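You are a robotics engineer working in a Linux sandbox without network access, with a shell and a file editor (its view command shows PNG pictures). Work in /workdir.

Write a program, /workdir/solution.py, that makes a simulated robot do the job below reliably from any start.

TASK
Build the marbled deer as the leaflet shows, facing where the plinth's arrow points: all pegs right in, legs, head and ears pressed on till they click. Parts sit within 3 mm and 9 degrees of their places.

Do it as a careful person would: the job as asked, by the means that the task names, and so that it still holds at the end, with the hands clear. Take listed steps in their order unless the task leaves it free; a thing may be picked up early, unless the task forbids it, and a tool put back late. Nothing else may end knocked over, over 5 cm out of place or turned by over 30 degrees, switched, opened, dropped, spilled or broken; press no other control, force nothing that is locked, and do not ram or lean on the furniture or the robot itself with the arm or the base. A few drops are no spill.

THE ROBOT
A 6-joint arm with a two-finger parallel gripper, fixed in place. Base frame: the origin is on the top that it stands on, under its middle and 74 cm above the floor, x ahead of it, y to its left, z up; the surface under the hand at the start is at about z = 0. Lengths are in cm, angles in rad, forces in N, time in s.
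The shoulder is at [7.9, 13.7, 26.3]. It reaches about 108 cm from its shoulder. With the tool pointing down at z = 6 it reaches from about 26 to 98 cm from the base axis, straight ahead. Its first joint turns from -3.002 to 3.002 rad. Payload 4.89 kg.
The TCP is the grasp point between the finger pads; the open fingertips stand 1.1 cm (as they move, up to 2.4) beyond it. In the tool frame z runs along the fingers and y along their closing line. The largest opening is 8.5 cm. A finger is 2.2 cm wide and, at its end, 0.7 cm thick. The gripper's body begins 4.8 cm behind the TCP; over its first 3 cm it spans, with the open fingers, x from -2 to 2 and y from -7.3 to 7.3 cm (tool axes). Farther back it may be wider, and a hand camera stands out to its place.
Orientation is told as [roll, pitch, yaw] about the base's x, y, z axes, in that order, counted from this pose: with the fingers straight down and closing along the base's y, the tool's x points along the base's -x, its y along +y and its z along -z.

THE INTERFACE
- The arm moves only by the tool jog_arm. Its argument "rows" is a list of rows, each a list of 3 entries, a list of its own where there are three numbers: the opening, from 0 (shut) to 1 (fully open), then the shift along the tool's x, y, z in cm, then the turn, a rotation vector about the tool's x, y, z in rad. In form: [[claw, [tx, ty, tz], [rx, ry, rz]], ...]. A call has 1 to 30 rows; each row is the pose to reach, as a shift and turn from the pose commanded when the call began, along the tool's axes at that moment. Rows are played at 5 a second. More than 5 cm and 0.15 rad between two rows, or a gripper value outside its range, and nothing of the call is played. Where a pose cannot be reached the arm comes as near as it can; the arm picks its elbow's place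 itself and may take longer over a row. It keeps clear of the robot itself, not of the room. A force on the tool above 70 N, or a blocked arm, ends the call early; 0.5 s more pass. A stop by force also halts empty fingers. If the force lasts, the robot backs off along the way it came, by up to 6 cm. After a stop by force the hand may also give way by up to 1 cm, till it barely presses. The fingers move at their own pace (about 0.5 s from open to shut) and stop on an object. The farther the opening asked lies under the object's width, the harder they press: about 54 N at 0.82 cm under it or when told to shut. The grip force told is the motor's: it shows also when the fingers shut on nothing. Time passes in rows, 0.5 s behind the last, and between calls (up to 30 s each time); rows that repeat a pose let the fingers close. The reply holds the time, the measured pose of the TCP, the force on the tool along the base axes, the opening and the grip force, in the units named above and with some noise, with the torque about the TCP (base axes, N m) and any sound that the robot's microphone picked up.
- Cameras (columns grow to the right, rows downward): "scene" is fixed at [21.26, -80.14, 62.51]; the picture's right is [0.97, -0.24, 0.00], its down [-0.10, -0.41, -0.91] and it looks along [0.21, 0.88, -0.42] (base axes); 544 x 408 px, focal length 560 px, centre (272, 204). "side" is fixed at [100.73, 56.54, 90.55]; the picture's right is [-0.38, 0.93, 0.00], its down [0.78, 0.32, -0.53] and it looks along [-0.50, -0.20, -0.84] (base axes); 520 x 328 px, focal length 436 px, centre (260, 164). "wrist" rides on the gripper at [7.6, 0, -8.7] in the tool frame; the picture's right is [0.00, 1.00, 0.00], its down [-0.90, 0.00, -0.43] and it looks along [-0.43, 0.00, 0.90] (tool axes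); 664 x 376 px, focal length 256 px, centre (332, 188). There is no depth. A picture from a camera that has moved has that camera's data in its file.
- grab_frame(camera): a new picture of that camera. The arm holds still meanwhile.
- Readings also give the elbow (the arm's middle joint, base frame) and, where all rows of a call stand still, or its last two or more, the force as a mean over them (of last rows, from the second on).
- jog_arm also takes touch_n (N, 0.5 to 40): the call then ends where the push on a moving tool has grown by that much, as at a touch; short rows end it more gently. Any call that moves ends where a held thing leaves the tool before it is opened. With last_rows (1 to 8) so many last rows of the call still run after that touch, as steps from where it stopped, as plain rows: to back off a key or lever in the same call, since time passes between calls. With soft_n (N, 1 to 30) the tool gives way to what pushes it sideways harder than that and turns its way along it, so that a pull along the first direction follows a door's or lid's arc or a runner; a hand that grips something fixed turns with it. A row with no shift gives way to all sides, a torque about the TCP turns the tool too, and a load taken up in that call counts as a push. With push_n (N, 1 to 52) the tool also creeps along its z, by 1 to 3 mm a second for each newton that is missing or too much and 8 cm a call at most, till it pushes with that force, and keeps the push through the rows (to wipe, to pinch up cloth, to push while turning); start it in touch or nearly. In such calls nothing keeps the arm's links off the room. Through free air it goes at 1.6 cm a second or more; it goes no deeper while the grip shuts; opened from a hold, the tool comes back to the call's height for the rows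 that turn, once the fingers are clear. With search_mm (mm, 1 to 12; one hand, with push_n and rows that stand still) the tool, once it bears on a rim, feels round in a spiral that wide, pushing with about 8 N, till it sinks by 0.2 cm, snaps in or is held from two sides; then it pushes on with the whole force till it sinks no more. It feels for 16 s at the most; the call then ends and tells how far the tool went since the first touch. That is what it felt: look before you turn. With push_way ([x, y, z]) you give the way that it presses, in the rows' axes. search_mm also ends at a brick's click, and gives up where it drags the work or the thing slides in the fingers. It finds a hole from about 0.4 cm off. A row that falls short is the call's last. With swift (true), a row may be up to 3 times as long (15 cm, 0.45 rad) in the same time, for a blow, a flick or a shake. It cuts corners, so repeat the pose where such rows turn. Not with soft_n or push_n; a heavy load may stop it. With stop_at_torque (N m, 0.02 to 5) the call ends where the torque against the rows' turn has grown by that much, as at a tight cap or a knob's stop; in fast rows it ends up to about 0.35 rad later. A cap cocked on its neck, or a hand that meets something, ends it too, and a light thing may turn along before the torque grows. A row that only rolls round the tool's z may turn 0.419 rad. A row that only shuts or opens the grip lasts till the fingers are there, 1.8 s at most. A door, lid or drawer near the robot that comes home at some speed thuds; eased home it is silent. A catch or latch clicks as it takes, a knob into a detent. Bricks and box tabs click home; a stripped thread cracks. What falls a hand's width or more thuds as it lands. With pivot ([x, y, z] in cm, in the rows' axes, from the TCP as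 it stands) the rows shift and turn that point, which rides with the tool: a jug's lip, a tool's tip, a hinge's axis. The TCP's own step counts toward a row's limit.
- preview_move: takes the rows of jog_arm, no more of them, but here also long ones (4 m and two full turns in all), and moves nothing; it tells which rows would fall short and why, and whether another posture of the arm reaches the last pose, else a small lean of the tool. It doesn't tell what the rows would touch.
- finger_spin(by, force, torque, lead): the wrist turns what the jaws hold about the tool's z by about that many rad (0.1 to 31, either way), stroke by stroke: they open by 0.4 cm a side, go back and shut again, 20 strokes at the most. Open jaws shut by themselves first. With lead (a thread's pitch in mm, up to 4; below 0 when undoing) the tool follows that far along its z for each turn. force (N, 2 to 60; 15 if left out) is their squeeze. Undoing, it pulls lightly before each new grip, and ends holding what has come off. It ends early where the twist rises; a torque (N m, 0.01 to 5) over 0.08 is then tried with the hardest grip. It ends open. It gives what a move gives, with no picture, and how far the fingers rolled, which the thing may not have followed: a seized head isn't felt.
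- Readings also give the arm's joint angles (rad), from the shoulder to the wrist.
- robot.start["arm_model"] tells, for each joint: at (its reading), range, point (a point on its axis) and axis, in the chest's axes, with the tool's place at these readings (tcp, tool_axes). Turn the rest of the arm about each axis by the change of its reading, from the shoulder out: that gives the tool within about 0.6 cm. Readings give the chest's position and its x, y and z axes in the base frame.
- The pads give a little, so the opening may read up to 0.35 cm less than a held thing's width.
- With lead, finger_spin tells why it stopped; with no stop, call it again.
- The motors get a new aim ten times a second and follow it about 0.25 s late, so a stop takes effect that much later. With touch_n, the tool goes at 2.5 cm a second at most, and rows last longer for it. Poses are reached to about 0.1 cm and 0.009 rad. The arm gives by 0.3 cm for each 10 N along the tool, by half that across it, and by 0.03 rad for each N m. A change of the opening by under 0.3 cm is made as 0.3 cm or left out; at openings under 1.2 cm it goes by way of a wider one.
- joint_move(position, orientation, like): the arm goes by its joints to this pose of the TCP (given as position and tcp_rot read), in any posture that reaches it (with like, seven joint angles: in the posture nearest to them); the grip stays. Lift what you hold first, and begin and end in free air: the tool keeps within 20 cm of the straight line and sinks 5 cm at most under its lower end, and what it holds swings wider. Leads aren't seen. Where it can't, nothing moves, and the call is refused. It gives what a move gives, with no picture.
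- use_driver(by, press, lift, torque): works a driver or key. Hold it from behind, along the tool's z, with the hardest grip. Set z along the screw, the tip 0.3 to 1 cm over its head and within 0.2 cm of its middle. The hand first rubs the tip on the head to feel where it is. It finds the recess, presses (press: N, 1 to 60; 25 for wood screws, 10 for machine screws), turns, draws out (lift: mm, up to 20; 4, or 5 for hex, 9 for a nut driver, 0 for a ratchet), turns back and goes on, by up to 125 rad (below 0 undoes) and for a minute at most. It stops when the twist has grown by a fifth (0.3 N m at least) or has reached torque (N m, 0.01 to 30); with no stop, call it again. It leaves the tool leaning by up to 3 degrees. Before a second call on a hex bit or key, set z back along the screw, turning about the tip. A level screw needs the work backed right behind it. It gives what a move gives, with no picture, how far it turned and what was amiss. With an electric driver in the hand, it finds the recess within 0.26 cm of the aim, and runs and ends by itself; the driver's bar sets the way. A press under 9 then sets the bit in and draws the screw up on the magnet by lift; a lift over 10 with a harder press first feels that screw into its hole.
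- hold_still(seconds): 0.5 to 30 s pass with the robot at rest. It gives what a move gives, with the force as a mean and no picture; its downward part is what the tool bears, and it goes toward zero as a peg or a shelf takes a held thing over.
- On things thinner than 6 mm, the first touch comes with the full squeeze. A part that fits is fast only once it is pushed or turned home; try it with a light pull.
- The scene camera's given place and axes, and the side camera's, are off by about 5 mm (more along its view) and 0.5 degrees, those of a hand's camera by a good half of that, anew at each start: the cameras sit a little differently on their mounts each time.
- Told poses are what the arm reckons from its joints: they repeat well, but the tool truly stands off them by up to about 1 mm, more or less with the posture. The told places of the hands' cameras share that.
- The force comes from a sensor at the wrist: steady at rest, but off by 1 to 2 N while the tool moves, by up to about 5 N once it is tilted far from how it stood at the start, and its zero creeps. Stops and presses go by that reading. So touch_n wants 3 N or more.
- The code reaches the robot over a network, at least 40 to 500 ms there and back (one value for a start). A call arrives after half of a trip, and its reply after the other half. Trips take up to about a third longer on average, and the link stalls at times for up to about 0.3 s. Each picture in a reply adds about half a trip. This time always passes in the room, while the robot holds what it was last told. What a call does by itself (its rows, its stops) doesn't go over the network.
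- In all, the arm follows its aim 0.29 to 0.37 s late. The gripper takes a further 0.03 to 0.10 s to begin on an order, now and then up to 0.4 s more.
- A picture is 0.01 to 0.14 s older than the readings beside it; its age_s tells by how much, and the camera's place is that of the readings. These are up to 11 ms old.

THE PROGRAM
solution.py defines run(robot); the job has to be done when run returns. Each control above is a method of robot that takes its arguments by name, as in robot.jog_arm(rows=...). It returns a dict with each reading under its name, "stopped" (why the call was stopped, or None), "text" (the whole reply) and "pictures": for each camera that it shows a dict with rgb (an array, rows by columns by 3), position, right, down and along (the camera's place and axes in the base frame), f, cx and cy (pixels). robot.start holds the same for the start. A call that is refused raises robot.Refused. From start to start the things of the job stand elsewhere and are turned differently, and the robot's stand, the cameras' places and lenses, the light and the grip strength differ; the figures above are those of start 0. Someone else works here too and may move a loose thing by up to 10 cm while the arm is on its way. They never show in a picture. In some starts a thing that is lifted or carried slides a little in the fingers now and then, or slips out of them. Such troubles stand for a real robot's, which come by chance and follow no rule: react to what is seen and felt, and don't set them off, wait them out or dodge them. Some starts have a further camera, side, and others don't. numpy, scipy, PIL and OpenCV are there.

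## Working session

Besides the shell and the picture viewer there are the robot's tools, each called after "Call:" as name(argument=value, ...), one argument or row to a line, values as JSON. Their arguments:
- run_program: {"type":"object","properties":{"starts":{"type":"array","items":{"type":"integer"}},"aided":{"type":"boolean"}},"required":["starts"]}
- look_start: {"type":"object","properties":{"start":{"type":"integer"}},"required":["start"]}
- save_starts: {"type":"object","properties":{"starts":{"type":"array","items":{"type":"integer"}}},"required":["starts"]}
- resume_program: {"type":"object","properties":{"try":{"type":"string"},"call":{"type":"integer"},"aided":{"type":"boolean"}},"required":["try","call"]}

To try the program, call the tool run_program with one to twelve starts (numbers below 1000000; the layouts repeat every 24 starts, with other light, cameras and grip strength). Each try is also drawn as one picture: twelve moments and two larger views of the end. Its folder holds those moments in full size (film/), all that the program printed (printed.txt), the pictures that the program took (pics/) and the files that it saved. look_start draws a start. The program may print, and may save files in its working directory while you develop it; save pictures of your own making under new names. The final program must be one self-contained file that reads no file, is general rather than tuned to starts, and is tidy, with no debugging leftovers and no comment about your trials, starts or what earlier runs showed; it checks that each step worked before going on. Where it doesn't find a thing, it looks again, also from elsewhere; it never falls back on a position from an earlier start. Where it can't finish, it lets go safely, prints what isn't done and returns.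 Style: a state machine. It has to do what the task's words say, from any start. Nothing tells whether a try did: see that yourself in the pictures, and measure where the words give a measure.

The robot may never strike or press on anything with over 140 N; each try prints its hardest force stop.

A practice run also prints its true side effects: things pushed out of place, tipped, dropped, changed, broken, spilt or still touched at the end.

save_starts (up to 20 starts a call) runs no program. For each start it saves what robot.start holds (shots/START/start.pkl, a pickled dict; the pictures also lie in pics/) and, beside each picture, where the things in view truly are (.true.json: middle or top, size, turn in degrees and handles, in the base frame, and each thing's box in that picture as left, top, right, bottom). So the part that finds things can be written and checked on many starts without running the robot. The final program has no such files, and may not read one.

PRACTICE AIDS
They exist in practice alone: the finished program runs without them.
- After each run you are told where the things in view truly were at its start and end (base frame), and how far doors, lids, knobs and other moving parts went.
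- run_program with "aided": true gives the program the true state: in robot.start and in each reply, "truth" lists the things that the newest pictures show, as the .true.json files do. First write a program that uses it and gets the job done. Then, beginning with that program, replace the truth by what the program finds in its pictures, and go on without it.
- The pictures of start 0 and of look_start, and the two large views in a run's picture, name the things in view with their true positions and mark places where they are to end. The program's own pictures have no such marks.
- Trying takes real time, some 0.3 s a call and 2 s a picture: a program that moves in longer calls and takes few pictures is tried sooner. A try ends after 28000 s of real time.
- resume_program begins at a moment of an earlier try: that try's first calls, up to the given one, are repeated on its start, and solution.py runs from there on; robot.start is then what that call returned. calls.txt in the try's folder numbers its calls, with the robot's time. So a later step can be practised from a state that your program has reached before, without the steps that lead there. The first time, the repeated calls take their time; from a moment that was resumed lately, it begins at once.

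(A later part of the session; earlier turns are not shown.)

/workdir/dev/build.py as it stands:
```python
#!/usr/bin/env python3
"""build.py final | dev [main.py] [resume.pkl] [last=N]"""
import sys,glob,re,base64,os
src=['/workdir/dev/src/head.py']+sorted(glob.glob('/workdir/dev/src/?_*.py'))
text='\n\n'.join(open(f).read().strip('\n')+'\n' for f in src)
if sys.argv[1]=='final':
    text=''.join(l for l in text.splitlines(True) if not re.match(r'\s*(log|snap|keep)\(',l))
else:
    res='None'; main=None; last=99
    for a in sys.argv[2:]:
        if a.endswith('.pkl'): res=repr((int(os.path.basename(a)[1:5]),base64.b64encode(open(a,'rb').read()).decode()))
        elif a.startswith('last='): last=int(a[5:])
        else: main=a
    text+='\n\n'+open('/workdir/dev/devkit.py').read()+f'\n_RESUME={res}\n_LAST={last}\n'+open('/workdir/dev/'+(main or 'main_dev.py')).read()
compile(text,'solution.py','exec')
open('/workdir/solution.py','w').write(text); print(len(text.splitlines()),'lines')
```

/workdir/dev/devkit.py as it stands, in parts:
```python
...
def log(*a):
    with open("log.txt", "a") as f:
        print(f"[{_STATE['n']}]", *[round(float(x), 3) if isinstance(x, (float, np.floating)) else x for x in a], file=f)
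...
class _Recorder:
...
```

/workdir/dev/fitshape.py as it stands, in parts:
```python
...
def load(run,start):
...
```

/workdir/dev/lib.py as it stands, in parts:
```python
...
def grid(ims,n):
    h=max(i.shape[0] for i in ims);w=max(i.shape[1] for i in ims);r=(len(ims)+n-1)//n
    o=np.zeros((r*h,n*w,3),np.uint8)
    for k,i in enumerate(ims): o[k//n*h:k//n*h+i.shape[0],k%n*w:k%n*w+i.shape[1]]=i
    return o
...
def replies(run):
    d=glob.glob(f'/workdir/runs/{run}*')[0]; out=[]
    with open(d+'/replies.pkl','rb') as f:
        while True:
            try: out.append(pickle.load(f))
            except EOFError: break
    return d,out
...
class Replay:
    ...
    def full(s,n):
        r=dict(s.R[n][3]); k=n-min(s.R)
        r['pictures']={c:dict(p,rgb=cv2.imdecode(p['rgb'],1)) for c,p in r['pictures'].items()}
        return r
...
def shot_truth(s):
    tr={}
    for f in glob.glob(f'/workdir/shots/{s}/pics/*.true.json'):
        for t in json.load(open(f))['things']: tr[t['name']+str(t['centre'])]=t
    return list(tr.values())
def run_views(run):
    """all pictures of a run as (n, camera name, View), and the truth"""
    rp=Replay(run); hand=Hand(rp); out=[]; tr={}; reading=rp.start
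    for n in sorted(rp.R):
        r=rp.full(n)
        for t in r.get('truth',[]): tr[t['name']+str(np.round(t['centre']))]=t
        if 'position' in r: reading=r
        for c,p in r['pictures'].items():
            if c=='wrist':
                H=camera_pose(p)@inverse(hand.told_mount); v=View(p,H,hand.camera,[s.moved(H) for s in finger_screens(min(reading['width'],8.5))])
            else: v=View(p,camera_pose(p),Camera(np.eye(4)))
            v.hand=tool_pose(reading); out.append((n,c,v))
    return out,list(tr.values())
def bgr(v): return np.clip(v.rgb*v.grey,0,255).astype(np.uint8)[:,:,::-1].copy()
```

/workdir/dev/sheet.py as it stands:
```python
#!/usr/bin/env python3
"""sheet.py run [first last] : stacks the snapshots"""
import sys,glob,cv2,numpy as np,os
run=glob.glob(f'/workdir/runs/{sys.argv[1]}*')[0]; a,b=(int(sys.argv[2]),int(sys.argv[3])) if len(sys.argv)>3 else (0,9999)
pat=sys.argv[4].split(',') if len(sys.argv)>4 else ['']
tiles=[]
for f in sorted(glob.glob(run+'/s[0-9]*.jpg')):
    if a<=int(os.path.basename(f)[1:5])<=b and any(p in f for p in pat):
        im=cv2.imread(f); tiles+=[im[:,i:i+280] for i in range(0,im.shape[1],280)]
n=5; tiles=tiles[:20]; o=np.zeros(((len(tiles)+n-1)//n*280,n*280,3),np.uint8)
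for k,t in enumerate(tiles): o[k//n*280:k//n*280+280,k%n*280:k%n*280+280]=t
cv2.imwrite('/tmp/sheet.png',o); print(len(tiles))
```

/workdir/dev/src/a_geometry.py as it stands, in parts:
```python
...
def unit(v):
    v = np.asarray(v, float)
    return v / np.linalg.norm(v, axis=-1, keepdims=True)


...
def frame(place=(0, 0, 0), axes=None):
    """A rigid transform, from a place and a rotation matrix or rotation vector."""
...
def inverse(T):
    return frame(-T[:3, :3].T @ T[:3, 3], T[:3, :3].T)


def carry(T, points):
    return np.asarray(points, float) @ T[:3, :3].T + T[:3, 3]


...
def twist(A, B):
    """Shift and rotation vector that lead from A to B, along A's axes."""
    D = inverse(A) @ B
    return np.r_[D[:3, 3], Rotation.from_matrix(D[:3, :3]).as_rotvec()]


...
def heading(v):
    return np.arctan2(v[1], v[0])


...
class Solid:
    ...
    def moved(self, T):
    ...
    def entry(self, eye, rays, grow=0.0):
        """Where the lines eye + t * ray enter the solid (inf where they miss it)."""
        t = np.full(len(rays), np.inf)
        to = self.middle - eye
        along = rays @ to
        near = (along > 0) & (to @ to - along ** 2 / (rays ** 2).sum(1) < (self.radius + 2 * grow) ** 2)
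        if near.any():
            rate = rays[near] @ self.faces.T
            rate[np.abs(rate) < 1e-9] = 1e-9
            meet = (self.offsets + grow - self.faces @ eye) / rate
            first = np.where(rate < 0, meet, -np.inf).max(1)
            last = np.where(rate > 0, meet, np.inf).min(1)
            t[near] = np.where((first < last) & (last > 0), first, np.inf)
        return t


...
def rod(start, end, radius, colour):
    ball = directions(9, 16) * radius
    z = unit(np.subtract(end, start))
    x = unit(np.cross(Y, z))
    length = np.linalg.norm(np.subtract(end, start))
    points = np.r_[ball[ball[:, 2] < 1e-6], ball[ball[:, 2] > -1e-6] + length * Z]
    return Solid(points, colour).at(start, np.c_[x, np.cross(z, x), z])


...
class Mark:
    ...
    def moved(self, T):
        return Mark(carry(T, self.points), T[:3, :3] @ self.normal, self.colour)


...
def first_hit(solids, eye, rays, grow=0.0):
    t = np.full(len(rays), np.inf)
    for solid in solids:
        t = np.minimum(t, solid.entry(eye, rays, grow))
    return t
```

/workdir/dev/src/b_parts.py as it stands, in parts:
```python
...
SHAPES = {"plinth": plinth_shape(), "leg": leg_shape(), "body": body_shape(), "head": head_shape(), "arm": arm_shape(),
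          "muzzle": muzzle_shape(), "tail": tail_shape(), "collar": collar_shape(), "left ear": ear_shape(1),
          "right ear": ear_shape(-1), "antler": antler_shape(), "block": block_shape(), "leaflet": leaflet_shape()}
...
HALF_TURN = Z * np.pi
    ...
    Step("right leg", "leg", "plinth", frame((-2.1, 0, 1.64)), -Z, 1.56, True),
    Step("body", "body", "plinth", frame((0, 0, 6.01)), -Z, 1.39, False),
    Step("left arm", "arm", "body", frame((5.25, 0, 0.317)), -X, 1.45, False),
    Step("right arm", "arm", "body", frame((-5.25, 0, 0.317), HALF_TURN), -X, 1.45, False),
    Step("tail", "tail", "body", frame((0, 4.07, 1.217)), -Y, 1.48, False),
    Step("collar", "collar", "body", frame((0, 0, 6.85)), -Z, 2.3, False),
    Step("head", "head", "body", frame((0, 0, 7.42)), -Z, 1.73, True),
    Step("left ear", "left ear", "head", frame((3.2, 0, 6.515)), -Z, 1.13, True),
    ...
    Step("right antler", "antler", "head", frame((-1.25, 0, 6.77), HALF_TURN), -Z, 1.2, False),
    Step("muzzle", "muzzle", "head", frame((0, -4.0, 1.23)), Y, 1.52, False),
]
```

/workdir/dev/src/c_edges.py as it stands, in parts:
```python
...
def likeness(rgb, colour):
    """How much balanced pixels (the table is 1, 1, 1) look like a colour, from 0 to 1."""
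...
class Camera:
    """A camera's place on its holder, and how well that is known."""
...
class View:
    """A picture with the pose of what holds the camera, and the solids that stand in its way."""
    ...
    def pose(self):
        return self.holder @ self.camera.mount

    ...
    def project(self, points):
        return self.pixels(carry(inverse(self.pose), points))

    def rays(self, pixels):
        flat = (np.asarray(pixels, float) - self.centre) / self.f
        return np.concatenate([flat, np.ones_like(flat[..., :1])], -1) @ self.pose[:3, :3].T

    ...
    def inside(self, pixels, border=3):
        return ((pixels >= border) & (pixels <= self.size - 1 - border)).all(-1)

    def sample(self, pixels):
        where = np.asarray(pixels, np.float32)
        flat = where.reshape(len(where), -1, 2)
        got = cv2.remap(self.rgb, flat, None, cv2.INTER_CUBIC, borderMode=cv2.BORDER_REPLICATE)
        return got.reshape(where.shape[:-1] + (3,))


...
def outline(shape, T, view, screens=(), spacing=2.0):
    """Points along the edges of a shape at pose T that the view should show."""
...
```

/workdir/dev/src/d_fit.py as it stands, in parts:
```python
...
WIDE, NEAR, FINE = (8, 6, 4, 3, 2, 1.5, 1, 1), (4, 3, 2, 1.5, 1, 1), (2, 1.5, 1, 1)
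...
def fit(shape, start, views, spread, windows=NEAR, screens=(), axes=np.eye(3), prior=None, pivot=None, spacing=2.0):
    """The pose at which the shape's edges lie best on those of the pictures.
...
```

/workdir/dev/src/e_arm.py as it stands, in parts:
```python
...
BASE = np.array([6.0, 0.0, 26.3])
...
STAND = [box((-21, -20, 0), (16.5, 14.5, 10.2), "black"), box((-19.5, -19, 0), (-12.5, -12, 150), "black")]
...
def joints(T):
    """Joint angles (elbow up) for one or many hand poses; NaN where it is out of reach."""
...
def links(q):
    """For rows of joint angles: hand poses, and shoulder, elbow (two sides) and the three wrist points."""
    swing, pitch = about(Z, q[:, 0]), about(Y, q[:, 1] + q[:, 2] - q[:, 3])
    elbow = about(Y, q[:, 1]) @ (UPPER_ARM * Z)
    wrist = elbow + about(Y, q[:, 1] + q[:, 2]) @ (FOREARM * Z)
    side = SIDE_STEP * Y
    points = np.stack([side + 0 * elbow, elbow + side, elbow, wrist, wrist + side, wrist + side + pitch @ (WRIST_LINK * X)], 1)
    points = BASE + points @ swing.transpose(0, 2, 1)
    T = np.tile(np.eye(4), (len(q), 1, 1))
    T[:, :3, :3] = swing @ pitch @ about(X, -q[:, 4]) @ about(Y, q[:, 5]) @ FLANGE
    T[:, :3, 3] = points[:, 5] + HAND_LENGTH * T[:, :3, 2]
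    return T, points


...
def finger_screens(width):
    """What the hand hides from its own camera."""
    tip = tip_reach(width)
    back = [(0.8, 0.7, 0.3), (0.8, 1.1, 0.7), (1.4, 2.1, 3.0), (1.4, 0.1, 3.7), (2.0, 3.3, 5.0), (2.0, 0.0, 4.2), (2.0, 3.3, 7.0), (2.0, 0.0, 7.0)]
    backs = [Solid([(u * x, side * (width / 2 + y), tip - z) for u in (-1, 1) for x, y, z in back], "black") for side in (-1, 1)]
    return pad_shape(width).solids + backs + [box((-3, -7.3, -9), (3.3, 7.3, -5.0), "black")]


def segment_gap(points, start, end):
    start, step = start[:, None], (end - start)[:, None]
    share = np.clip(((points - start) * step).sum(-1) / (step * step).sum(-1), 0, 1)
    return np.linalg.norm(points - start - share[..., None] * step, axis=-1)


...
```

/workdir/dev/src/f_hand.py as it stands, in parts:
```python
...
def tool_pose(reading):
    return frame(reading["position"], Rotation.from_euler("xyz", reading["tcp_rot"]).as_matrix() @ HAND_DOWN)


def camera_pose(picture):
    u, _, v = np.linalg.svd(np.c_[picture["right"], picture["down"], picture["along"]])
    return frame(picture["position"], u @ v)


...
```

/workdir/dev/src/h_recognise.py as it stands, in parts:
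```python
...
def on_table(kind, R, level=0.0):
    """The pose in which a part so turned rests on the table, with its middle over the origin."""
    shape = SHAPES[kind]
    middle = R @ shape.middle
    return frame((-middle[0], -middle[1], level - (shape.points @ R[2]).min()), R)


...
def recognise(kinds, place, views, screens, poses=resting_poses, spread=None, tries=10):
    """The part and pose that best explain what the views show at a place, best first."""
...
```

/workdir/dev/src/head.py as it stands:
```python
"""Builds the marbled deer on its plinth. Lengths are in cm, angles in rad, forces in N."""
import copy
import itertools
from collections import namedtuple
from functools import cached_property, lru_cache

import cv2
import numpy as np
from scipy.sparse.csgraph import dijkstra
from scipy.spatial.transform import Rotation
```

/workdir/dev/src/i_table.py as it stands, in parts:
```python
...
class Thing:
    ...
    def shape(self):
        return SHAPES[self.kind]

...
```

View /workdir/runs/015_start1/film.png

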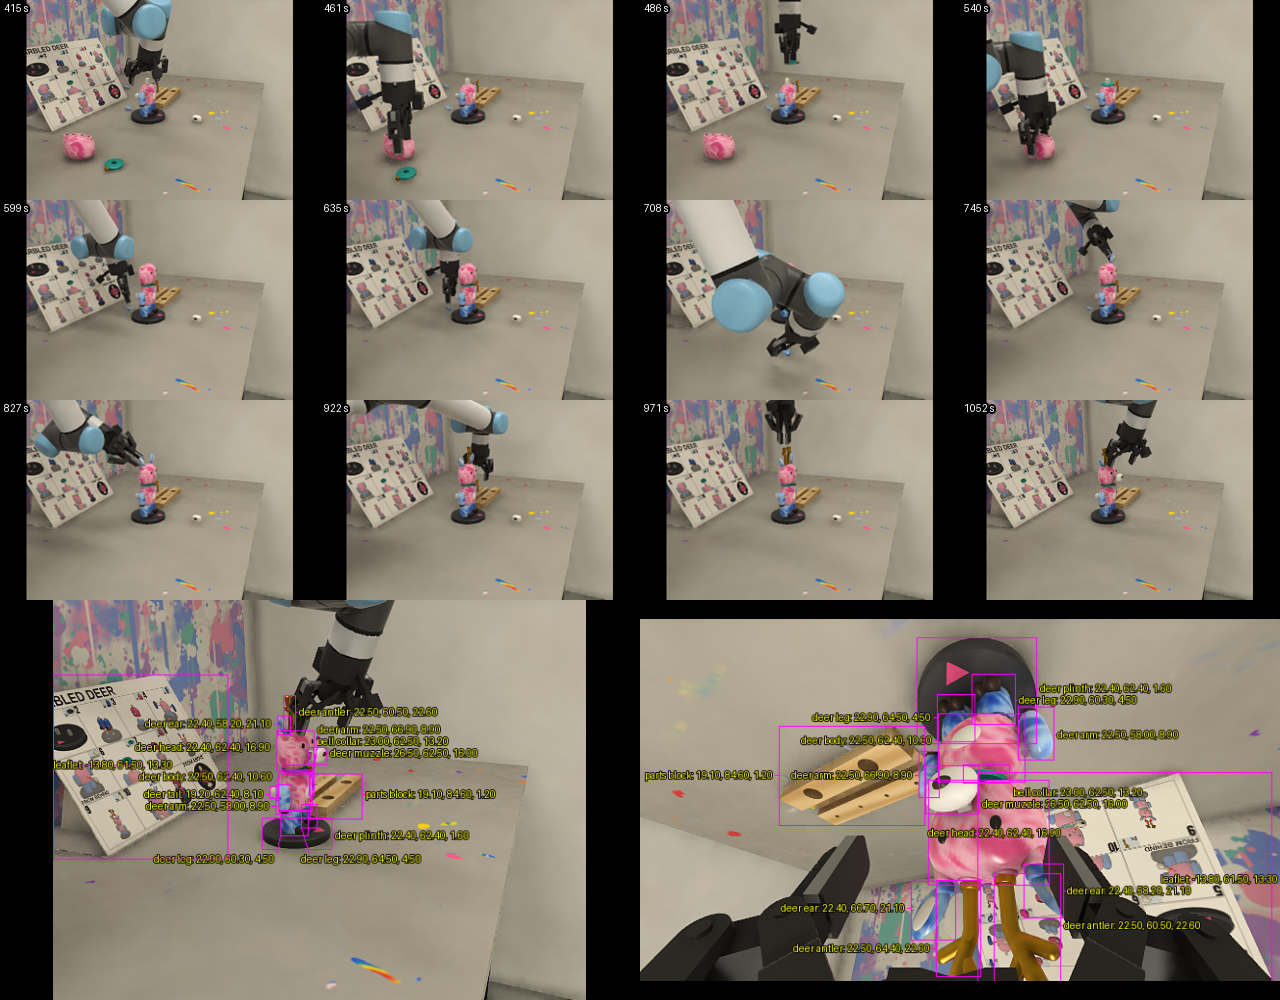

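```bash
cd /workdir; cat > dev/t.py <<'E'
exec(open('/workdir/dev/lib.py').read())
d,R=replies('015_start1')
for r in R:
    if r[0] in (330,332,334):
        T=tool_pose(r[3]); q=joints(T); print(r[0],q,r[3]['joint angles'] if 'joint angles' in r[3] else [k for k in r[3]]); print(links(q[None])[1][0]); print(T[:3,2], T[:3,0])
s=pickle.load(open('/workdir/shots/1/start.pkl','rb'))
ims=[]
for c in ('scene','side'):
    if c in s['pictures']:
        p=s['pictures'][c]; v=View(p,camera_pose(p),Camera(np.eye(4))); im=cv2.resize(bgr(v),None,fx=1.5,fy=1.5)
        for y in range(60,131,10):
            P=v.project(np.array([[-40,y,0],[60,y,0]]))*1.5; cv2.line(im,tuple(P[0].astype(int)),tuple(P[1].astype(int)),(0,0,255) if y==100 else (0,255,0),1)
        for x in range(-50,-19,10):
            P=v.project(np.array([[x,30,0],[x,130,0]]))*1.5; cv2.line(im,tuple(P[0].astype(int)),tuple(P[1].astype(int)),(255,0,0),1)
        ims.append(im); print(p['position'])
cv2.imwrite('/tmp/a.png',grid(ims,2))
E
python3 dev/t.py
```

```text
330 [ 1.54   1.299  0.559  2.106  1.562 -0.035] [1.541, 1.299, 0.0, 0.56, 2.108, 1.562, -0.033]
[[-7.394  0.409 26.3  ]
 [-6.143 41.326 37.724]
 [ 7.25  40.917 37.724]
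 [ 8.399 78.5   26.641]
 [-4.995 78.909 26.641]
 [-4.699 88.596 29.104]]
[-0.001  0.246 -0.969] [ 0.005 -0.969 -0.246]
332 [1.67  1.405 0.391 2.022 2.016 1.089] [1.67, 1.407, 0.0, 0.389, 2.021, 2.018, 1.089]
[[ -7.334  -1.325  26.3  ]
 [-11.481  40.388  33.302]
 [  1.854  41.714  33.302]
 [ -1.926  79.731  24.525]
 [-15.26   78.406  24.525]
 [-16.224  88.104  26.764]]
[ 0.409  0.244 -0.879] [-0.759 -0.444 -0.476]
334 [1.411 1.316 0.497 1.906 1.157 1.929] [1.41, 1.316, 0.0, 0.497, 1.906, 1.155, 1.929]
[[-7.23   2.129 26.3  ]
 [-0.696 42.736 37.004]
 [12.534 40.608 37.004]
 [18.578 78.178 27.592]
 [ 5.348 80.307 27.592]
 [ 6.93  90.137 28.518]]
[-0.384  0.148 -0.912] [-0.796  0.447  0.408]
[ 63.93 -24.37  39.58]
[ 63.54 108.83  93.05]
```

View /tmp/a.png

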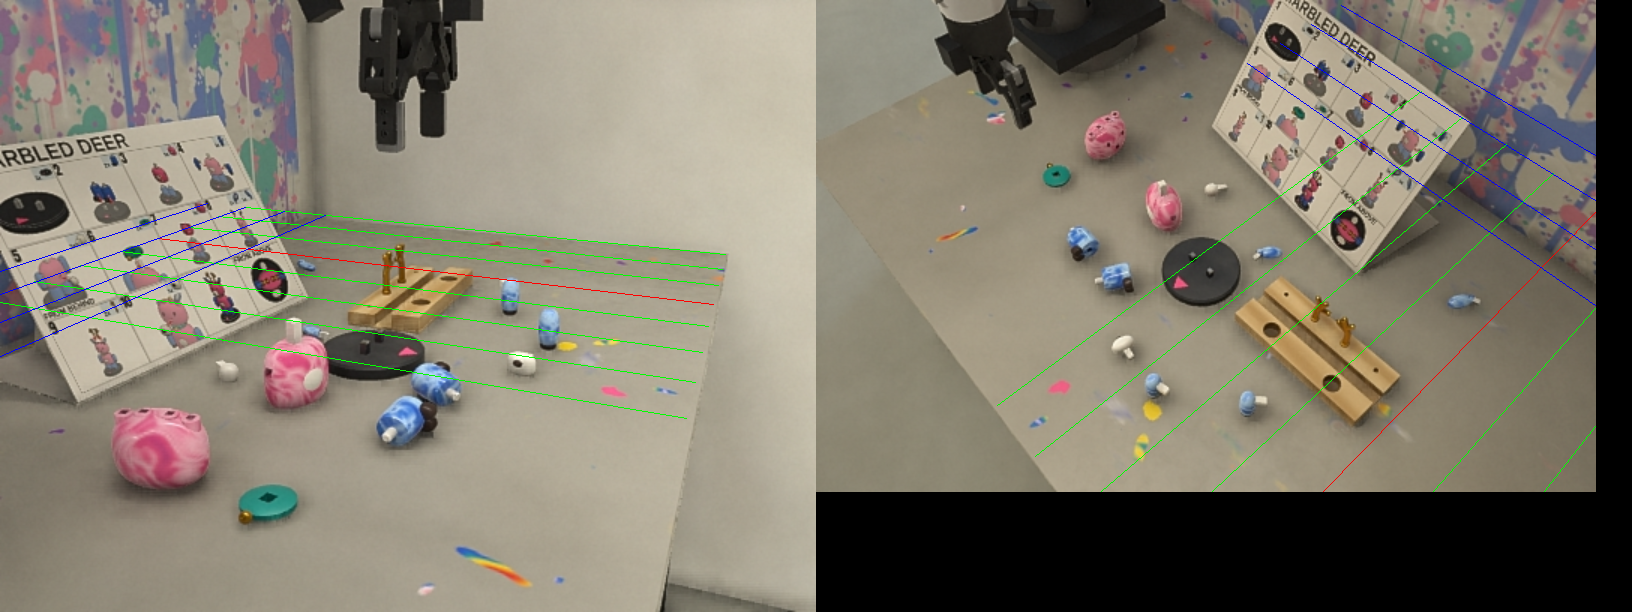

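```bash
cd /workdir; sed -n '/\[53[89]\]/p;/\[54[0-9]\]/p' runs/015_start1/calls.log | cut -c1-200; ls runs/015_start1 | grep '^k'; python3 dev/sheet.py 015_start1 530 560
```

```text
[538] t=1018.1 jog_arm 3  p=[30.73, 62.53, 17.64] F=[-0.5, -0.9, -0.6] M=[0.15, -0.02, -0.04] w=3.51 g=45.8  
[539] t=1019.3 jog_arm 2  p=[29.22, 62.47, 17.7] F=[-0.2, -1.3, -1.5] M=[0.2, 0.08, -0.07] w=3.51 g=46.3  
[541] t=1021.0 jog_arm 1  p=[29.01, 62.5, 17.65] F=[-0.3, -1.0, -1.5] M=[0.16, 0.07, -0.05] w=3.51 g=45.7  
[542] t=1022.4 jog_arm 3  p=[28.99, 62.5, 17.66] F=[-0.04, -0.87, -1.43] M=[0.15, 0.09, -0.05] w=3.51 g=46.3  
[543] t=1025.4 jog_arm 26 {'touch_n': 4} p=[28.3, 62.56, 17.79] F=[1.3, -0.5, 1.2] M=[0.09, 0.13, -0.02] w=3.51 g=46.3 stopped in row 12: the force on the tool changed by as much  
[544] t=1026.8 jog_arm 3  p=[28.35, 62.56, 17.76] F=[1.3, -0.48, 1.33] M=[0.1, 0.15, -0.03] w=3.51 g=46.0  
[545] t=1029.5 jog_arm 16 {'touch_n': 6} p=[27.97, 62.54, 17.92] F=[1.4, -1.2, 1.4] M=[0.13, 0.17, -0.03] w=3.51 g=46.6 stopped in row 11: the force on the tool changed by as much  
[546] t=1030.8 jog_arm 3  p=[28.01, 62.53, 17.88] F=[2.01, -0.47, 2.74] M=[0.1, 0.16, -0.03] w=3.51 g=46.0  
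[547] t=1033.1 jog_arm 12 {'touch_n': 8} p=[27.79, 62.51, 17.79] F=[-0.1, -0.7, -2.0] M=[0.12, 0.05, -0.03] w=3.51 g=46.1 stopped in row 8: the force on the tool changed by as much a 
[548] t=1034.4 jog_arm 3  p=[27.85, 62.51, 17.7] F=[-0.45, -0.86, -1.13] M=[0.13, 0.05, -0.03] w=3.51 g=46.1  
k0325_left_ear.pkl
k0409_right_ear.pkl
k0450_left_antler.pkl
k0484_right_antler.pkl
k0518_muzzle.pkl
12
```

View /tmp/sheet.png

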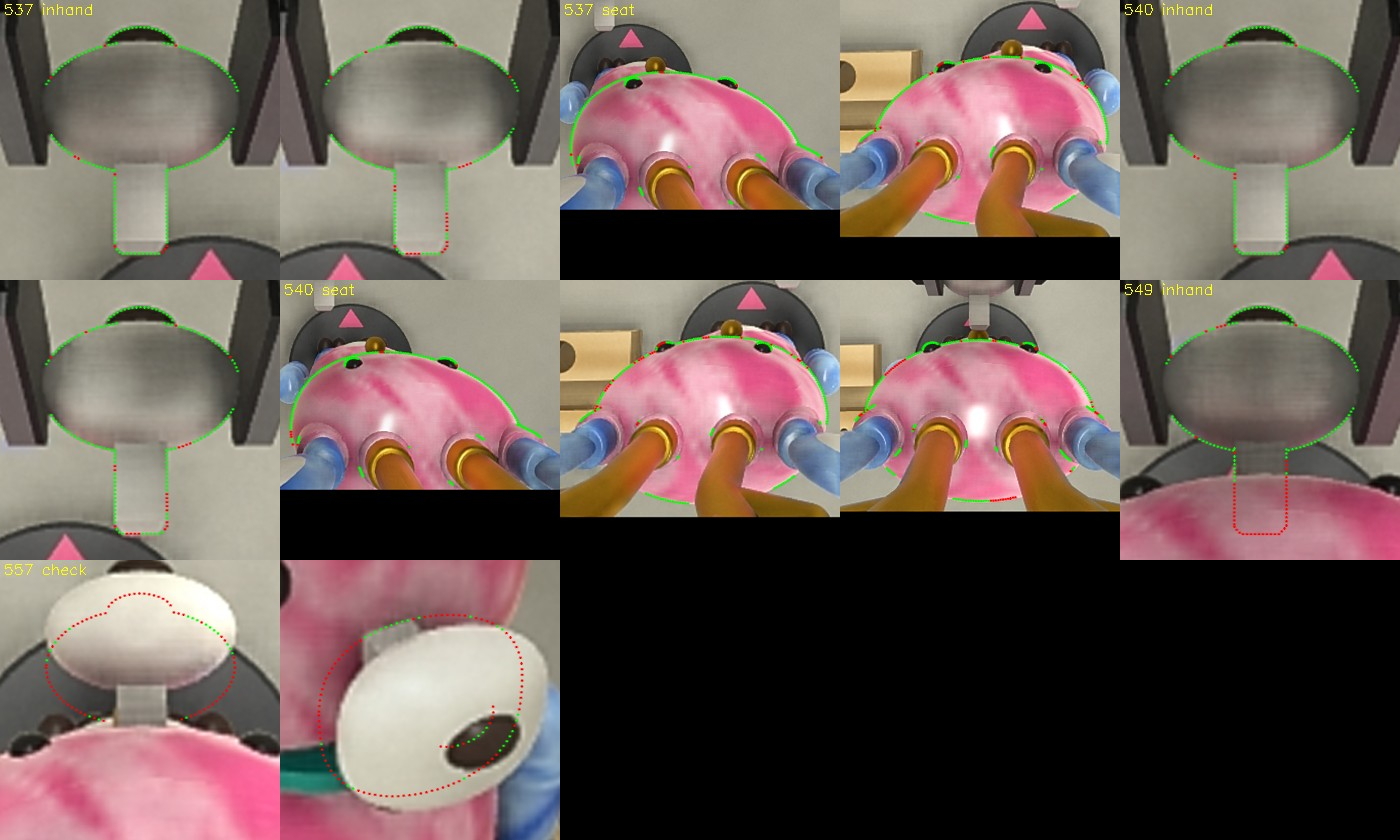

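```bash
cd /workdir; cat > dev/main_x.py <<'E'
def run(robot):
    r = _Recorder(robot); way = np.array([-1., 0, 0]); T = tool_pose(robot.start)
    def show(rep, label):
        tr = {t['name']: t for t in r.grab_frame(camera='side')['truth']}
        log(label, rep['position'], rep.get('mean force'), [(k[5:], tr[k]['centre'], tr[k]['tilt']) for k in tr if k[5:] in ('muzzle', 'head', 'plinth')])
    show(robot.start, 'start')
    for f in (2, 3, 5, 8):
        rep = r.jog_arm(rows=[[2.6 / 8.5, [0, 0, 0], [0, 0, 0]]] * 6, push_n=f, push_way=(way @ T[:3, :3]).tolist())
        show(rep, f)
        if rep['position'][0] < 26.3: break
E
python3 dev/build.py dev main_x.py
```

```text
1680 lines
```

Call:
resume_program(
  try="015_start1",
  call=548,
  aided=true,
)

```text
start 1: the program ran to its end; ended at 1043 s after 9 calls; force stops 0; side effects: df muzzle is still touched; picture: runs/016_start1/film.png
truly, at the start (base frame, cm): deer plinth middle [22.4, 62.4, 1.6], turned 90.0 degrees; deer body middle [19.4, 49.3, 4.6], turned 74.0 degrees; bell collar middle [28.0, 28.4, 0.6], turned -9.0 degrees; deer antler middle [15.9, 82.3, 4.3], turned 91.0 degrees; deer arm middle [41.5, 74.5, 2.7], turned -78.0 degrees; deer antler middle [15.8, 86.8, 4.3], turned -89.0 degrees; deer arm middle [33.0, 85.3, 2.7], turned -46.0 degrees; deer muzzle middle [40.7, 65.5, 1.3], turned -9.0 degrees; deer tail middle [8.7, 51.1, 1.0], turned -121.0 degrees; deer leg middle [34.6, 54.7, 1.6], turned -30.0 degrees; deer leg middle [34.2, 44.4, 1.6], turned -94.0 degrees; deer head middle [16.7, 29.3, 3.4], turned -168.0 degrees; deer ear middle [11.8, 67.3, 0.5], turned -86.0 degrees; deer ear middle [-4.8, 95.1, 0.5], turned 20.0 degrees
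truly, at the end (base frame, cm): deer plinth middle [22.4, 62.4, 1.6], turned 90.0 degrees; deer body middle [22.3, 62.5, 10.7], turned 90.0 degrees; bell collar middle [22.6, 62.5, 13.2], turned 90.0 degrees; deer antler middle [22.0, 64.5, 22.7], turned 90.0 degrees; deer arm middle [22.4, 66.9, 9.0], turned 90.0 degrees; deer antler middle [22.0, 60.5, 22.7], turned -91.0 degrees; deer arm middle [22.4, 58.0, 9.0], turned -90.0 degrees; deer muzzle middle [25.5, 62.5, 16.2], turned 90.0 degrees; deer tail middle [19.1, 62.4, 8.0], turned 90.0 degrees; deer leg middle [22.9, 64.5, 4.5], turned 88.0 degrees; deer leg middle [22.9, 60.3, 4.5], turned 91.0 degrees; deer head middle [22.0, 62.5, 17.0], turned 90.0 degrees; deer ear middle [22.0, 58.2, 21.2], turned 90.0 degrees; deer ear middle [21.9, 66.7, 21.2], turned 93.0 degrees; parts block middle [19.1, 84.6, 1.2], turned 91.0 degrees; leaflet middle [-13.8, 61.5, 13.3], turned 93.0 degrees
```

```bash
cd /workdir; cat runs/016*/log.txt
```

```text
[1] start [27.83, 62.53, 17.72] [-0.45, -0.86, -1.13] [('plinth', [22.4, 62.4, 1.6], 0), ('muzzle', [26.4, 62.5, 16.1], 4), ('head', [22.5, 62.5, 16.9], 0)]
[3] 2 [27.43, 62.55, 17.73] [0.08, -1.01, -0.36] [('plinth', [22.4, 62.4, 1.6], 0), ('muzzle', [26.0, 62.5, 16.1], 4), ('head', [22.4, 62.5, 16.9], 0)]
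[5] 3 [27.33, 62.53, 17.71] [1.17, -1.33, 0.55] [('plinth', [22.4, 62.4, 1.6], 0), ('muzzle', [25.9, 62.5, 16.1], 4), ('head', [22.4, 62.5, 16.9], 0)]
[7] 5 [27.17, 62.55, 17.76] [3.16, -1.39, 2.07] [('plinth', [22.4, 62.4, 1.6], 0), ('muzzle', [25.8, 62.5, 16.2], 3), ('head', [22.2, 62.5, 16.9], 0)]
[9] 8 [26.93, 62.53, 17.86] [4.59, -0.82, 3.17] [('plinth', [22.4, 62.4, 1.6], 0), ('muzzle', [25.5, 62.5, 16.2], 3), ('head', [22.0, 62.5, 17.0], 1)]
```

```bash
cd /workdir
python3 - <<'E'
import re
p='/workdir/dev/src/b_parts.py'; s=open(p).read()
s=s.replace('frame((0, -4.0, 1.23)), Y, 1.52','frame((0, -4.08, 1.23)), Y, 1.45').replace('frame((0, 0, 6.01))','frame((0, 0, 6.03))').replace('frame((0, 0, 7.42)), -Z, 1.73','frame((0, 0, 7.5)), -Z, 1.65')
s=s.replace('frame((5.25, 0, 0.317)), -X, 1.45','frame((5.15, 0, 0.317)), -X, 1.55').replace('frame((-5.25, 0, 0.317), HALF_TURN), -X, 1.45','frame((-5.15, 0, 0.317), HALF_TURN), -X, 1.55').replace('frame((0, 4.07, 1.217)), -Y, 1.48','frame((0, 4.0, 1.217)), -Y, 1.55')
open(p,'w').write(s)
p='/workdir/dev/src/e_arm.py'; s=open(p).read()
s=s.replace('''def segment_gap(''','''def arm_screens(T):
    """The arm with its hand at T, as it shows in pictures; the hand itself comes last."""
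    p = links(np.nan_to_num(joints(T))[None])[1][0]
    rods = [(BASE * [1, 1, 0.3], BASE, 9), (BASE, p[0], 8), (p[0], p[1], 7.5), (p[1], p[2], 7.5), (p[2], p[3], 6), (p[3], p[4], 6), (p[4], p[5], 6)]
    return STAND + [rod(a, b, radius, "black") for a, b, radius in rods] + [rod(p[5], carry(T, -3 * Z), 8, "black")]


def segment_gap(''')
open(p,'w').write(s)
p='/workdir/dev/src/a_geometry.py'; s=open(p).read()
s=s.replace("    x = unit(np.cross(Y, z))\n    length","    x = unit(np.cross(Y if abs(z[1]) < 0.9 else X, z))\n    length")
s=s.replace("near = (along > 0) & (to @ to - along ** 2 / (rays ** 2).sum(1) < (self.radius + 2 * grow) ** 2)","near = to @ to - np.maximum(along, 0) ** 2 / (rays ** 2).sum(1) < (self.radius + 2 * grow) ** 2")
open(p,'w').write(s)
p='/workdir/dev/src/c_edges.py'; s=open(p).read()
s=s.replace('''    def sample(self, pixels):
        where = np.asarray(pixels, np.float32)
        flat = where.reshape(len(where), -1, 2)
        got = cv2.remap(self.rgb, flat, None, cv2.INTER_CUBIC, borderMode=cv2.BORDER_REPLICATE)
        return got.reshape(where.shape[:-1] + (3,))
''','''    def shows(self, points, screens=(), grow=0.0):
        """Which of the points lie in the picture with nothing before them."""
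        eye, flat = self.pose[:3, 3], np.reshape(points, (-1, 3))
        shown = self.inside(self.project(flat)) & ((flat - eye) @ self.pose[:3, 2] > 1)
        shown[shown] = first_hit(self.screens + list(screens), eye, flat[shown] - eye, grow) > 1
        return shown.reshape(np.shape(points)[:-1])

    def sample(self, pixels, image=None):
        where, image = np.asarray(pixels, np.float32), self.rgb if image is None else image
        got = cv2.remap(image, where.reshape(len(where), -1, 2), None, cv2.INTER_CUBIC, borderMode=cv2.BORDER_REPLICATE)
        return got.reshape(where.shape[:-1] + image.shape[2:])
''')
open(p,'w').write(s)
p='/workdir/dev/lib.py'; s=open(p).read()
s=s.replace("[s.moved(H) for s in finger_screens(min(reading['width'],8.5))])","[s.moved(H) for s in finger_screens(min(reading['width'],8.5))]+arm_screens(H)[:-1])").replace("else: v=View(p,camera_pose(p),Camera(np.eye(4)))","else: v=View(p,camera_pose(p),Camera(np.eye(4)),arm_screens(tool_pose(reading)))")
open(p,'w').write(s)
E
cat > dev/src/i_survey.py <<'E'
# ---------------------------------------------------------------- finding things from afar

def upright_only(kind):
    return [on_table(kind, np.eye(3))]


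def dark_discs(views, count=4):
    """The places within reach at which the views most agree on a dark disc of the plinth's size."""
    steps = np.arange(-100.0, 101)
    grid = np.stack(np.meshgrid(steps, steps, [1.2]), -1)[:, :, 0]
    radius = np.hypot(*np.meshgrid(*[np.arange(-11, 12)] * 2))
    kernels = [mask / mask.sum() for mask in (radius < 5.5, (radius > 8) & (radius < 11))]
    votes = 0
    for view in views:
        shown = view.shows(grid).astype(float)
        dark = likeness(view.sample(view.project(grid)), "black") * shown
        (disc, disc_shown), (around, around_shown) = ([cv2.filter2D(image, -1, kernel) for image in (dark, shown)] for kernel in kernels)
        votes = votes + disc - (0.35 + around / np.maximum(around_shown, 0.2)) * disc_shown
    places = []
    for _ in range(count):
        places.append(grid[np.unravel_index(votes.argmax(), votes.shape)])
        votes[np.linalg.norm(grid - places[-1], axis=2) < 8] = -np.inf
    return places


def find_plinth(views):
    matches = [match for place in dark_discs(views) for match in recognise(["plinth"], place, views, [], upright_only, tries=3)]
    return max(matches, key=lambda match: match.score, default=None)
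E
git -C /workdir status >/dev/null 2>&1 || (cd /workdir/dev && git init -q . && git add -A && git commit -qm start && echo inited)
mv dev/src/i_table.py dev/src/j_table.py; mv dev/src/j_builder.py dev/src/k_builder.py
cat > dev/t.py <<'E'
exec(open('/workdir/dev/lib.py').read())
for s in range(24,36):
    V,tr=run_views(f'014_start{s}')
    P=[t for t in tr if 'plinth' in t['name']][0]
    for use in (('scene','wrist','side'),('scene','wrist')):
        views=[v for n,c,v in V if 0<n<=4 and c in use and v.hand[2,3]>44 and n<5][:3]
        t=time.time(); pl=dark_discs(views); m=find_plinth(views)
        print(s,len(views),[round(np.linalg.norm(p[:2]-P['centre'][:2])) for p in pl],round(m.score,2),(m.pose[:2,3]-P['centre'][:2]).round(1),round((np.degrees(heading(m.pose[:3,0]))-P['yaw']+180)%360-180),round(time.time()-t,1),end=' | ')
    print()
E
python3 dev/t.py
```

```text
24 3 [1, 70, 84, 75] 0.67 [-46.2 -52.2] 24 0.4 | 24 2 [1, 42, 48, 79] 0.36 [-0.1 -1.6] 2 0.4 | 
25 3 [1, 51, 57, 63] 0.53 [-0.3 -0.2] 0 0.3 | 25 2 [1, 51, 57, 63] 0.58 [-0.3 -0.2] 0 0.2 | 
26 3 [1, 107, 70, 91] 0.46 [-48.5 -51.6] -71 0.4 | 26 2 [1, 107, 56, 42] 0.56 [ 45.3 -39.2] -74 0.3 | 
27 3 [1, 67, 90, 88] 0.56 [-0.7  1.3] -1 0.4 | 27 2 [1, 32, 37, 88] 0.95 [-0.8  1.6] 0 0.3 | 
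28 3 [1, 88, 53, 96] 0.58 [-0.2  0.3] -1 0.5 | 28 2 [1, 88, 96, 104] 0.66 [-0.2  0.3] -1 0.4 | 
29 3 [1, 125, 145, 119] 0.7 [ 33.7 134.6] -151 0.4 | 29 2 [1, 125, 145, 119] 0.7 [ 33.7 134.6] -151 0.3 | 
30 3 [0, 111, 81, 100] 0.61 [-0.1  0.1] -3 0.5 | 30 2 [0, 112, 50, 62] 0.58 [-0.1  0.1] 25 0.2 | 
31 3 [2, 55, 65, 82] 0.25 [-44.8 -32. ] -79 0.4 | 31 2 [2, 45, 40, 82] 0.32 [-2.1  3.4] 0 0.3 | 
32 3 [0, 81, 59, 75] 0.48 [-0.5 -0. ] 0 0.5 | 32 2 [1, 81, 75, 47] 0.51 [-49.5  64.9] 118 0.4 | 
33 3 [1, 57, 72, 84] 0.71 [0.3 0. ] 0 0.4 | 33 2 [1, 72, 84, 47] 0.71 [0.1 1.1] 0 0.3 | 
34 3 [1, 106, 128, 79] 0.59 [0.5 0.3] 1 0.5 | 34 2 [1, 106, 128, 33] 0.6 [0.5 0.3] 1 0.4 | 
35 3 [2, 79, 63, 52] 0.49 [-0.9 -0.5] -1 0.4 | 35 2 [2, 79, 79, 45] 0.59 [-45.4  72.8] -155 0.4 | bash: git: command not found
```

```bash
cd /workdir; cat > dev/src/i_survey.py <<'E'
# ---------------------------------------------------------------- finding things from afar

def find_dark_disc(views):
    """The place within reach at which the views most agree on a dark disc of the plinth's size, and their vote."""
    steps = np.arange(-100.0, 101)
    grid = np.stack(np.meshgrid(steps, steps, [1.2]), -1)[:, :, 0]
    radius = np.hypot(*np.meshgrid(*[np.arange(-11, 12)] * 2))
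    kernels = [mask / mask.sum() for mask in (radius < 5.5, (radius > 8) & (radius < 11))]
    votes = 0
    for view in views:
        shown = view.shows(grid).astype(float)
        dark = likeness(view.sample(view.project(grid)), "black") * shown
        (disc, disc_shown), (around, around_shown) = ([cv2.filter2D(image, -1, kernel) for image in (dark, shown)] for kernel in kernels)
        votes = votes + disc - (0.35 + around / np.maximum(around_shown, 0.2)) * disc_shown
    return grid[np.unravel_index(votes.argmax(), votes.shape)], votes.max()


def open_pixels(view, screens, grow=0.5):
    """Which pixels show neither the robot nor the screens."""
    coarse = np.stack(np.meshgrid(*[np.arange(1.5, n, 4) for n in view.size]), -1)
    hit = first_hit(view.screens + list(screens), view.pose[:3, 3], view.rays(coarse.reshape(-1, 2)), grow)
    free = cv2.erode(np.isinf(hit).reshape(coarse.shape[:2]).astype(np.uint8), np.ones((3, 3), np.uint8))
    return cv2.resize(free, tuple(view.size.tolist()), interpolation=cv2.INTER_NEAREST) > 0


def find_board(views, origins, slope, size, reach, screens=()):
    """A patterned board, as the plane on which the views show the same pattern: its frame and their vote.

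    The planes tried stand on the x axes of the origins and lean toward y; the board may lie reach along that axis.
    """
    across, up = np.arange(-reach - size[0] // 2, reach + size[0] // 2 + 1), np.arange(2, size[1])
    from_cell = np.array([[1, 0, across[0]], [0, slope, slope * up[0]], [0, 1, up[0]], [0, 0, 1]])
    layers = []
    for view in views:
        pattern = cv2.GaussianBlur(np.log(view.rgb[..., 1] + 0.15), (0, 0), 2)
        lens = np.array([[view.f, 0, view.centre[0]], [0, view.f, view.centre[1]], [0, 0, 1]]) @ inverse(view.pose)[:3]
        layers.append((np.dstack([pattern * 0 + 1, pattern]) * open_pixels(view, screens)[..., None], lens, view.pose[:3, 3]))
    cells = np.stack(np.meshgrid(range(len(across)), range(len(up)), [1]), -1)[:, :, 0]
    best = (None, -np.inf)
    for origin in origins:
        total, own, count = np.zeros((3, len(up), len(across)), np.float32)
        for image, lens, eye in layers:
            if unit(carry(inverse(origin), eye)) @ unit([0, -1, slope]) < 0.15:
                continue
            to_pixel = lens @ origin @ from_cell
            flat = cv2.warpPerspective(image.astype(np.float32), to_pixel, total.shape[::-1], flags=cv2.INTER_LINEAR | cv2.WARP_INVERSE_MAP)
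            flat *= ((flat[..., 0] > 0.99) & (cells @ to_pixel[2] > 1))[..., None]
            soft = cv2.GaussianBlur(flat, (0, 0), 2)
            detail = flat[..., 1] - flat[..., 0] * soft[..., 1] / (soft[..., 0] + 1e-4)
            detail /= np.sqrt(cv2.blur(detail ** 2, (7, 7)) + 0.04 ** 2)
            total, own, count = total + detail, own + detail ** 2, count + flat[..., 0]
        votes = np.convolve(((total ** 2 - own) / np.maximum(count, 2)).mean(0), np.ones(size[0] + 1) / size[0], "valid")
        if votes.max() > best[1]:
            best = (origin @ frame(X * (votes.argmax() - reach)), votes.max())
    return best


def planes_round(T, yaws, offsets):
    return [T @ frame(axes=Z * yaw) @ frame(Y * offset) for yaw in yaws for offset in offsets]


def find_leaflet(views, plinth):
    """The leaflet's pose, and how well the views bear it out."""
    rough = planes_round(frame(plinth * [1, 1, 0]), np.arange(0, 2 * np.pi, 0.08), np.arange(6, 36, 1.5))
    foot, _ = find_board(views, rough, 0.58, (42, 25), 24)
    foot, vote = find_board(views, planes_round(foot, np.linspace(-0.08, 0.08, 9), np.linspace(-1.5, 1.5, 7)), 0.58, (42, 25), 10)
    fits = [fit(SHAPES["leaflet"], foot @ frame((x, 9.84, 0)), views, [3, 3, 0.1, 0.003, 0.003, 0.03], WIDE, spacing=4) for x in (-4, 0, 4)]
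    return max(fits, key=lambda result: result.score), vote


def find_wall(views, leaflet):
    """The frame of the painted wall behind the leaflet, and the views' vote."""
    planes = planes_round(leaflet, np.arange(-0.25, 0.25, 0.025), np.arange(8, 45, 1.2))
    return find_board(views, planes, 0.0, (120, 45), 0, SHAPES["leaflet"].moved(leaflet).solids)
E
cat > dev/t.py <<'E'
exec(open('/workdir/dev/lib.py').read())
for s in range(24,36):
    V,tr=run_views(f'014_start{s}')
    P=[t for t in tr if 'plinth' in t['name']][0]
    L=[t for t in tr+shot_truth(s-24) if 'leaflet' in t['name']]
    k=[i for i,(n,c,v) in enumerate(V) if n>0 and c=='wrist'][:4]
    ws=[V[i][2] for i in k]; sc=[v for n,c,v in V if c=='scene'][-1]
    views=ws+[sc]
    place,vote=find_dark_disc([ws[0],[v for n,c,v in V if c=='scene'][1]])
    t=time.time(); r,v2=find_leaflet(views,place); t1=time.time()-t
    W,v3=find_wall(views,r.pose)
    d=twist(r.pose,W)
    print(s,round(vote,2),'leaflet',round(v2,2),round(r.score,2),[( (r.pose[:2,3]-l['centre'][:2]).round(1),round((np.degrees(heading(r.pose[:3,0]))-l['yaw']+180)%360-180,1)) for l in L[:1]],'wall',round(v3,2),d[1].round(1),np.degrees(d[5]).round(1),'base',carry(inverse(W),[0,0,0])[1].round(1),np.degrees(heading(W[:3,0])).round(1),round(t1,1),round(time.time()-t,1))
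E
python3 dev/t.py
```

```text
24 0.86 leaflet 0.71 0.65 [(array([-1.1, -0.1]), np.float64(-0.1))] wall 0.02 13.6 -12.9 base -44.9 34.0 1.5 2.3
25 0.78 leaflet 0.89 0.72 [] wall 0.01 35.7 -14.3 base -69.4 65.6 1.5 2.3
26 0.53 leaflet 0.87 0.81 [(array([-0.1, -1. ]), np.float64(0.0))] wall 0.04 23.2 -10.0 base -51.4 83.0 1.5 2.4
27 0.56 leaflet 0.69 0.65 [] wall 0.01 10.1 -12.9 base -33.7 79.3 1.5 2.4
28 0.6 leaflet 1.3 0.77 [(array([-0.6, -0.6]), np.float64(-0.5))] wall 0.01 8.0 -5.7 base -31.6 76.8 1.6 2.5
29 1.11 leaflet 0.93 0.43 [] wall 0.02 15.0 8.6 base -38.0 -45.2 1.5 2.4
30 0.9 leaflet 1.2 0.82 [(array([-0.1,  0.2]), np.float64(-0.6))] wall 0.04 18.4 -11.5 base -46.5 39.9 1.5 2.4
31 0.76 leaflet 0.65 0.5 [(array([-1.1,  1.4]), np.float64(3.3))] wall 0.02 8.0 -0.0 base -18.8 93.3 1.5 2.4
32 0.64 leaflet 1.77 0.81 [(array([-0.4,  0.2]), np.float64(0.2))] wall 0.09 15.1 -7.2 base -36.3 44.0 1.5 2.4
33 0.67 leaflet 1.26 0.72 [] wall 0.01 12.8 -2.9 base -20.1 88.2 1.6 2.5
34 0.64 leaflet 1.15 0.83 [(array([0.5, 0.1]), np.float64(-0.4))] wall 0.01 7.9 -7.2 base -29.1 79.4 1.6 2.6
35 0.77 leaflet 1.27 0.71 [(array([-0.7, -0.4]), np.float64(-0.4))] wall 0.04 16.4 -0.0 base -39.8 44.6 1.5 2.4
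```

```bash
cd /workdir; cat > dev/t.py <<'E'
exec(open('/workdir/dev/lib.py').read())
ims=[]
for s in (24,31):
    V,tr=run_views(f'014_start{s}')
    k=[i for i,(n,c,v) in enumerate(V) if n>0 and c=='wrist'][:4]
    ws=[V[i][2] for i in k]; sc=[v for n,c,v in V if c=='scene'][-1]
    views=ws+[sc]
    place,vote=find_dark_disc([ws[0],[v for n,c,v in V if c=='scene'][1]])
    r,v2=find_leaflet(views,place)
    for v in views[1:]:
        im=bgr(v); im[~open_pixels(v,[])]//=2
        for p in outline(SHAPES['leaflet'],r.pose,v).pixels: cv2.circle(im,tuple(p.astype(int)),1,(0,255,0),-1)
        for y in (10,20,30,40):
            P=carry(r.pose,[(x,y,0) for x in range(-60,61,2)]); 
            for p in v.project(P)[v.shows(P)]: cv2.circle(im,tuple(p.astype(int)),1,(0,0,255),-1)
        ims.append(cv2.resize(im,None,fx=.7,fy=.7,interpolation=cv2.INTER_AREA))
cv2.imwrite('/tmp/a.png',grid(ims,4))
E
python3 dev/t.py
```

```text
(no output)
```

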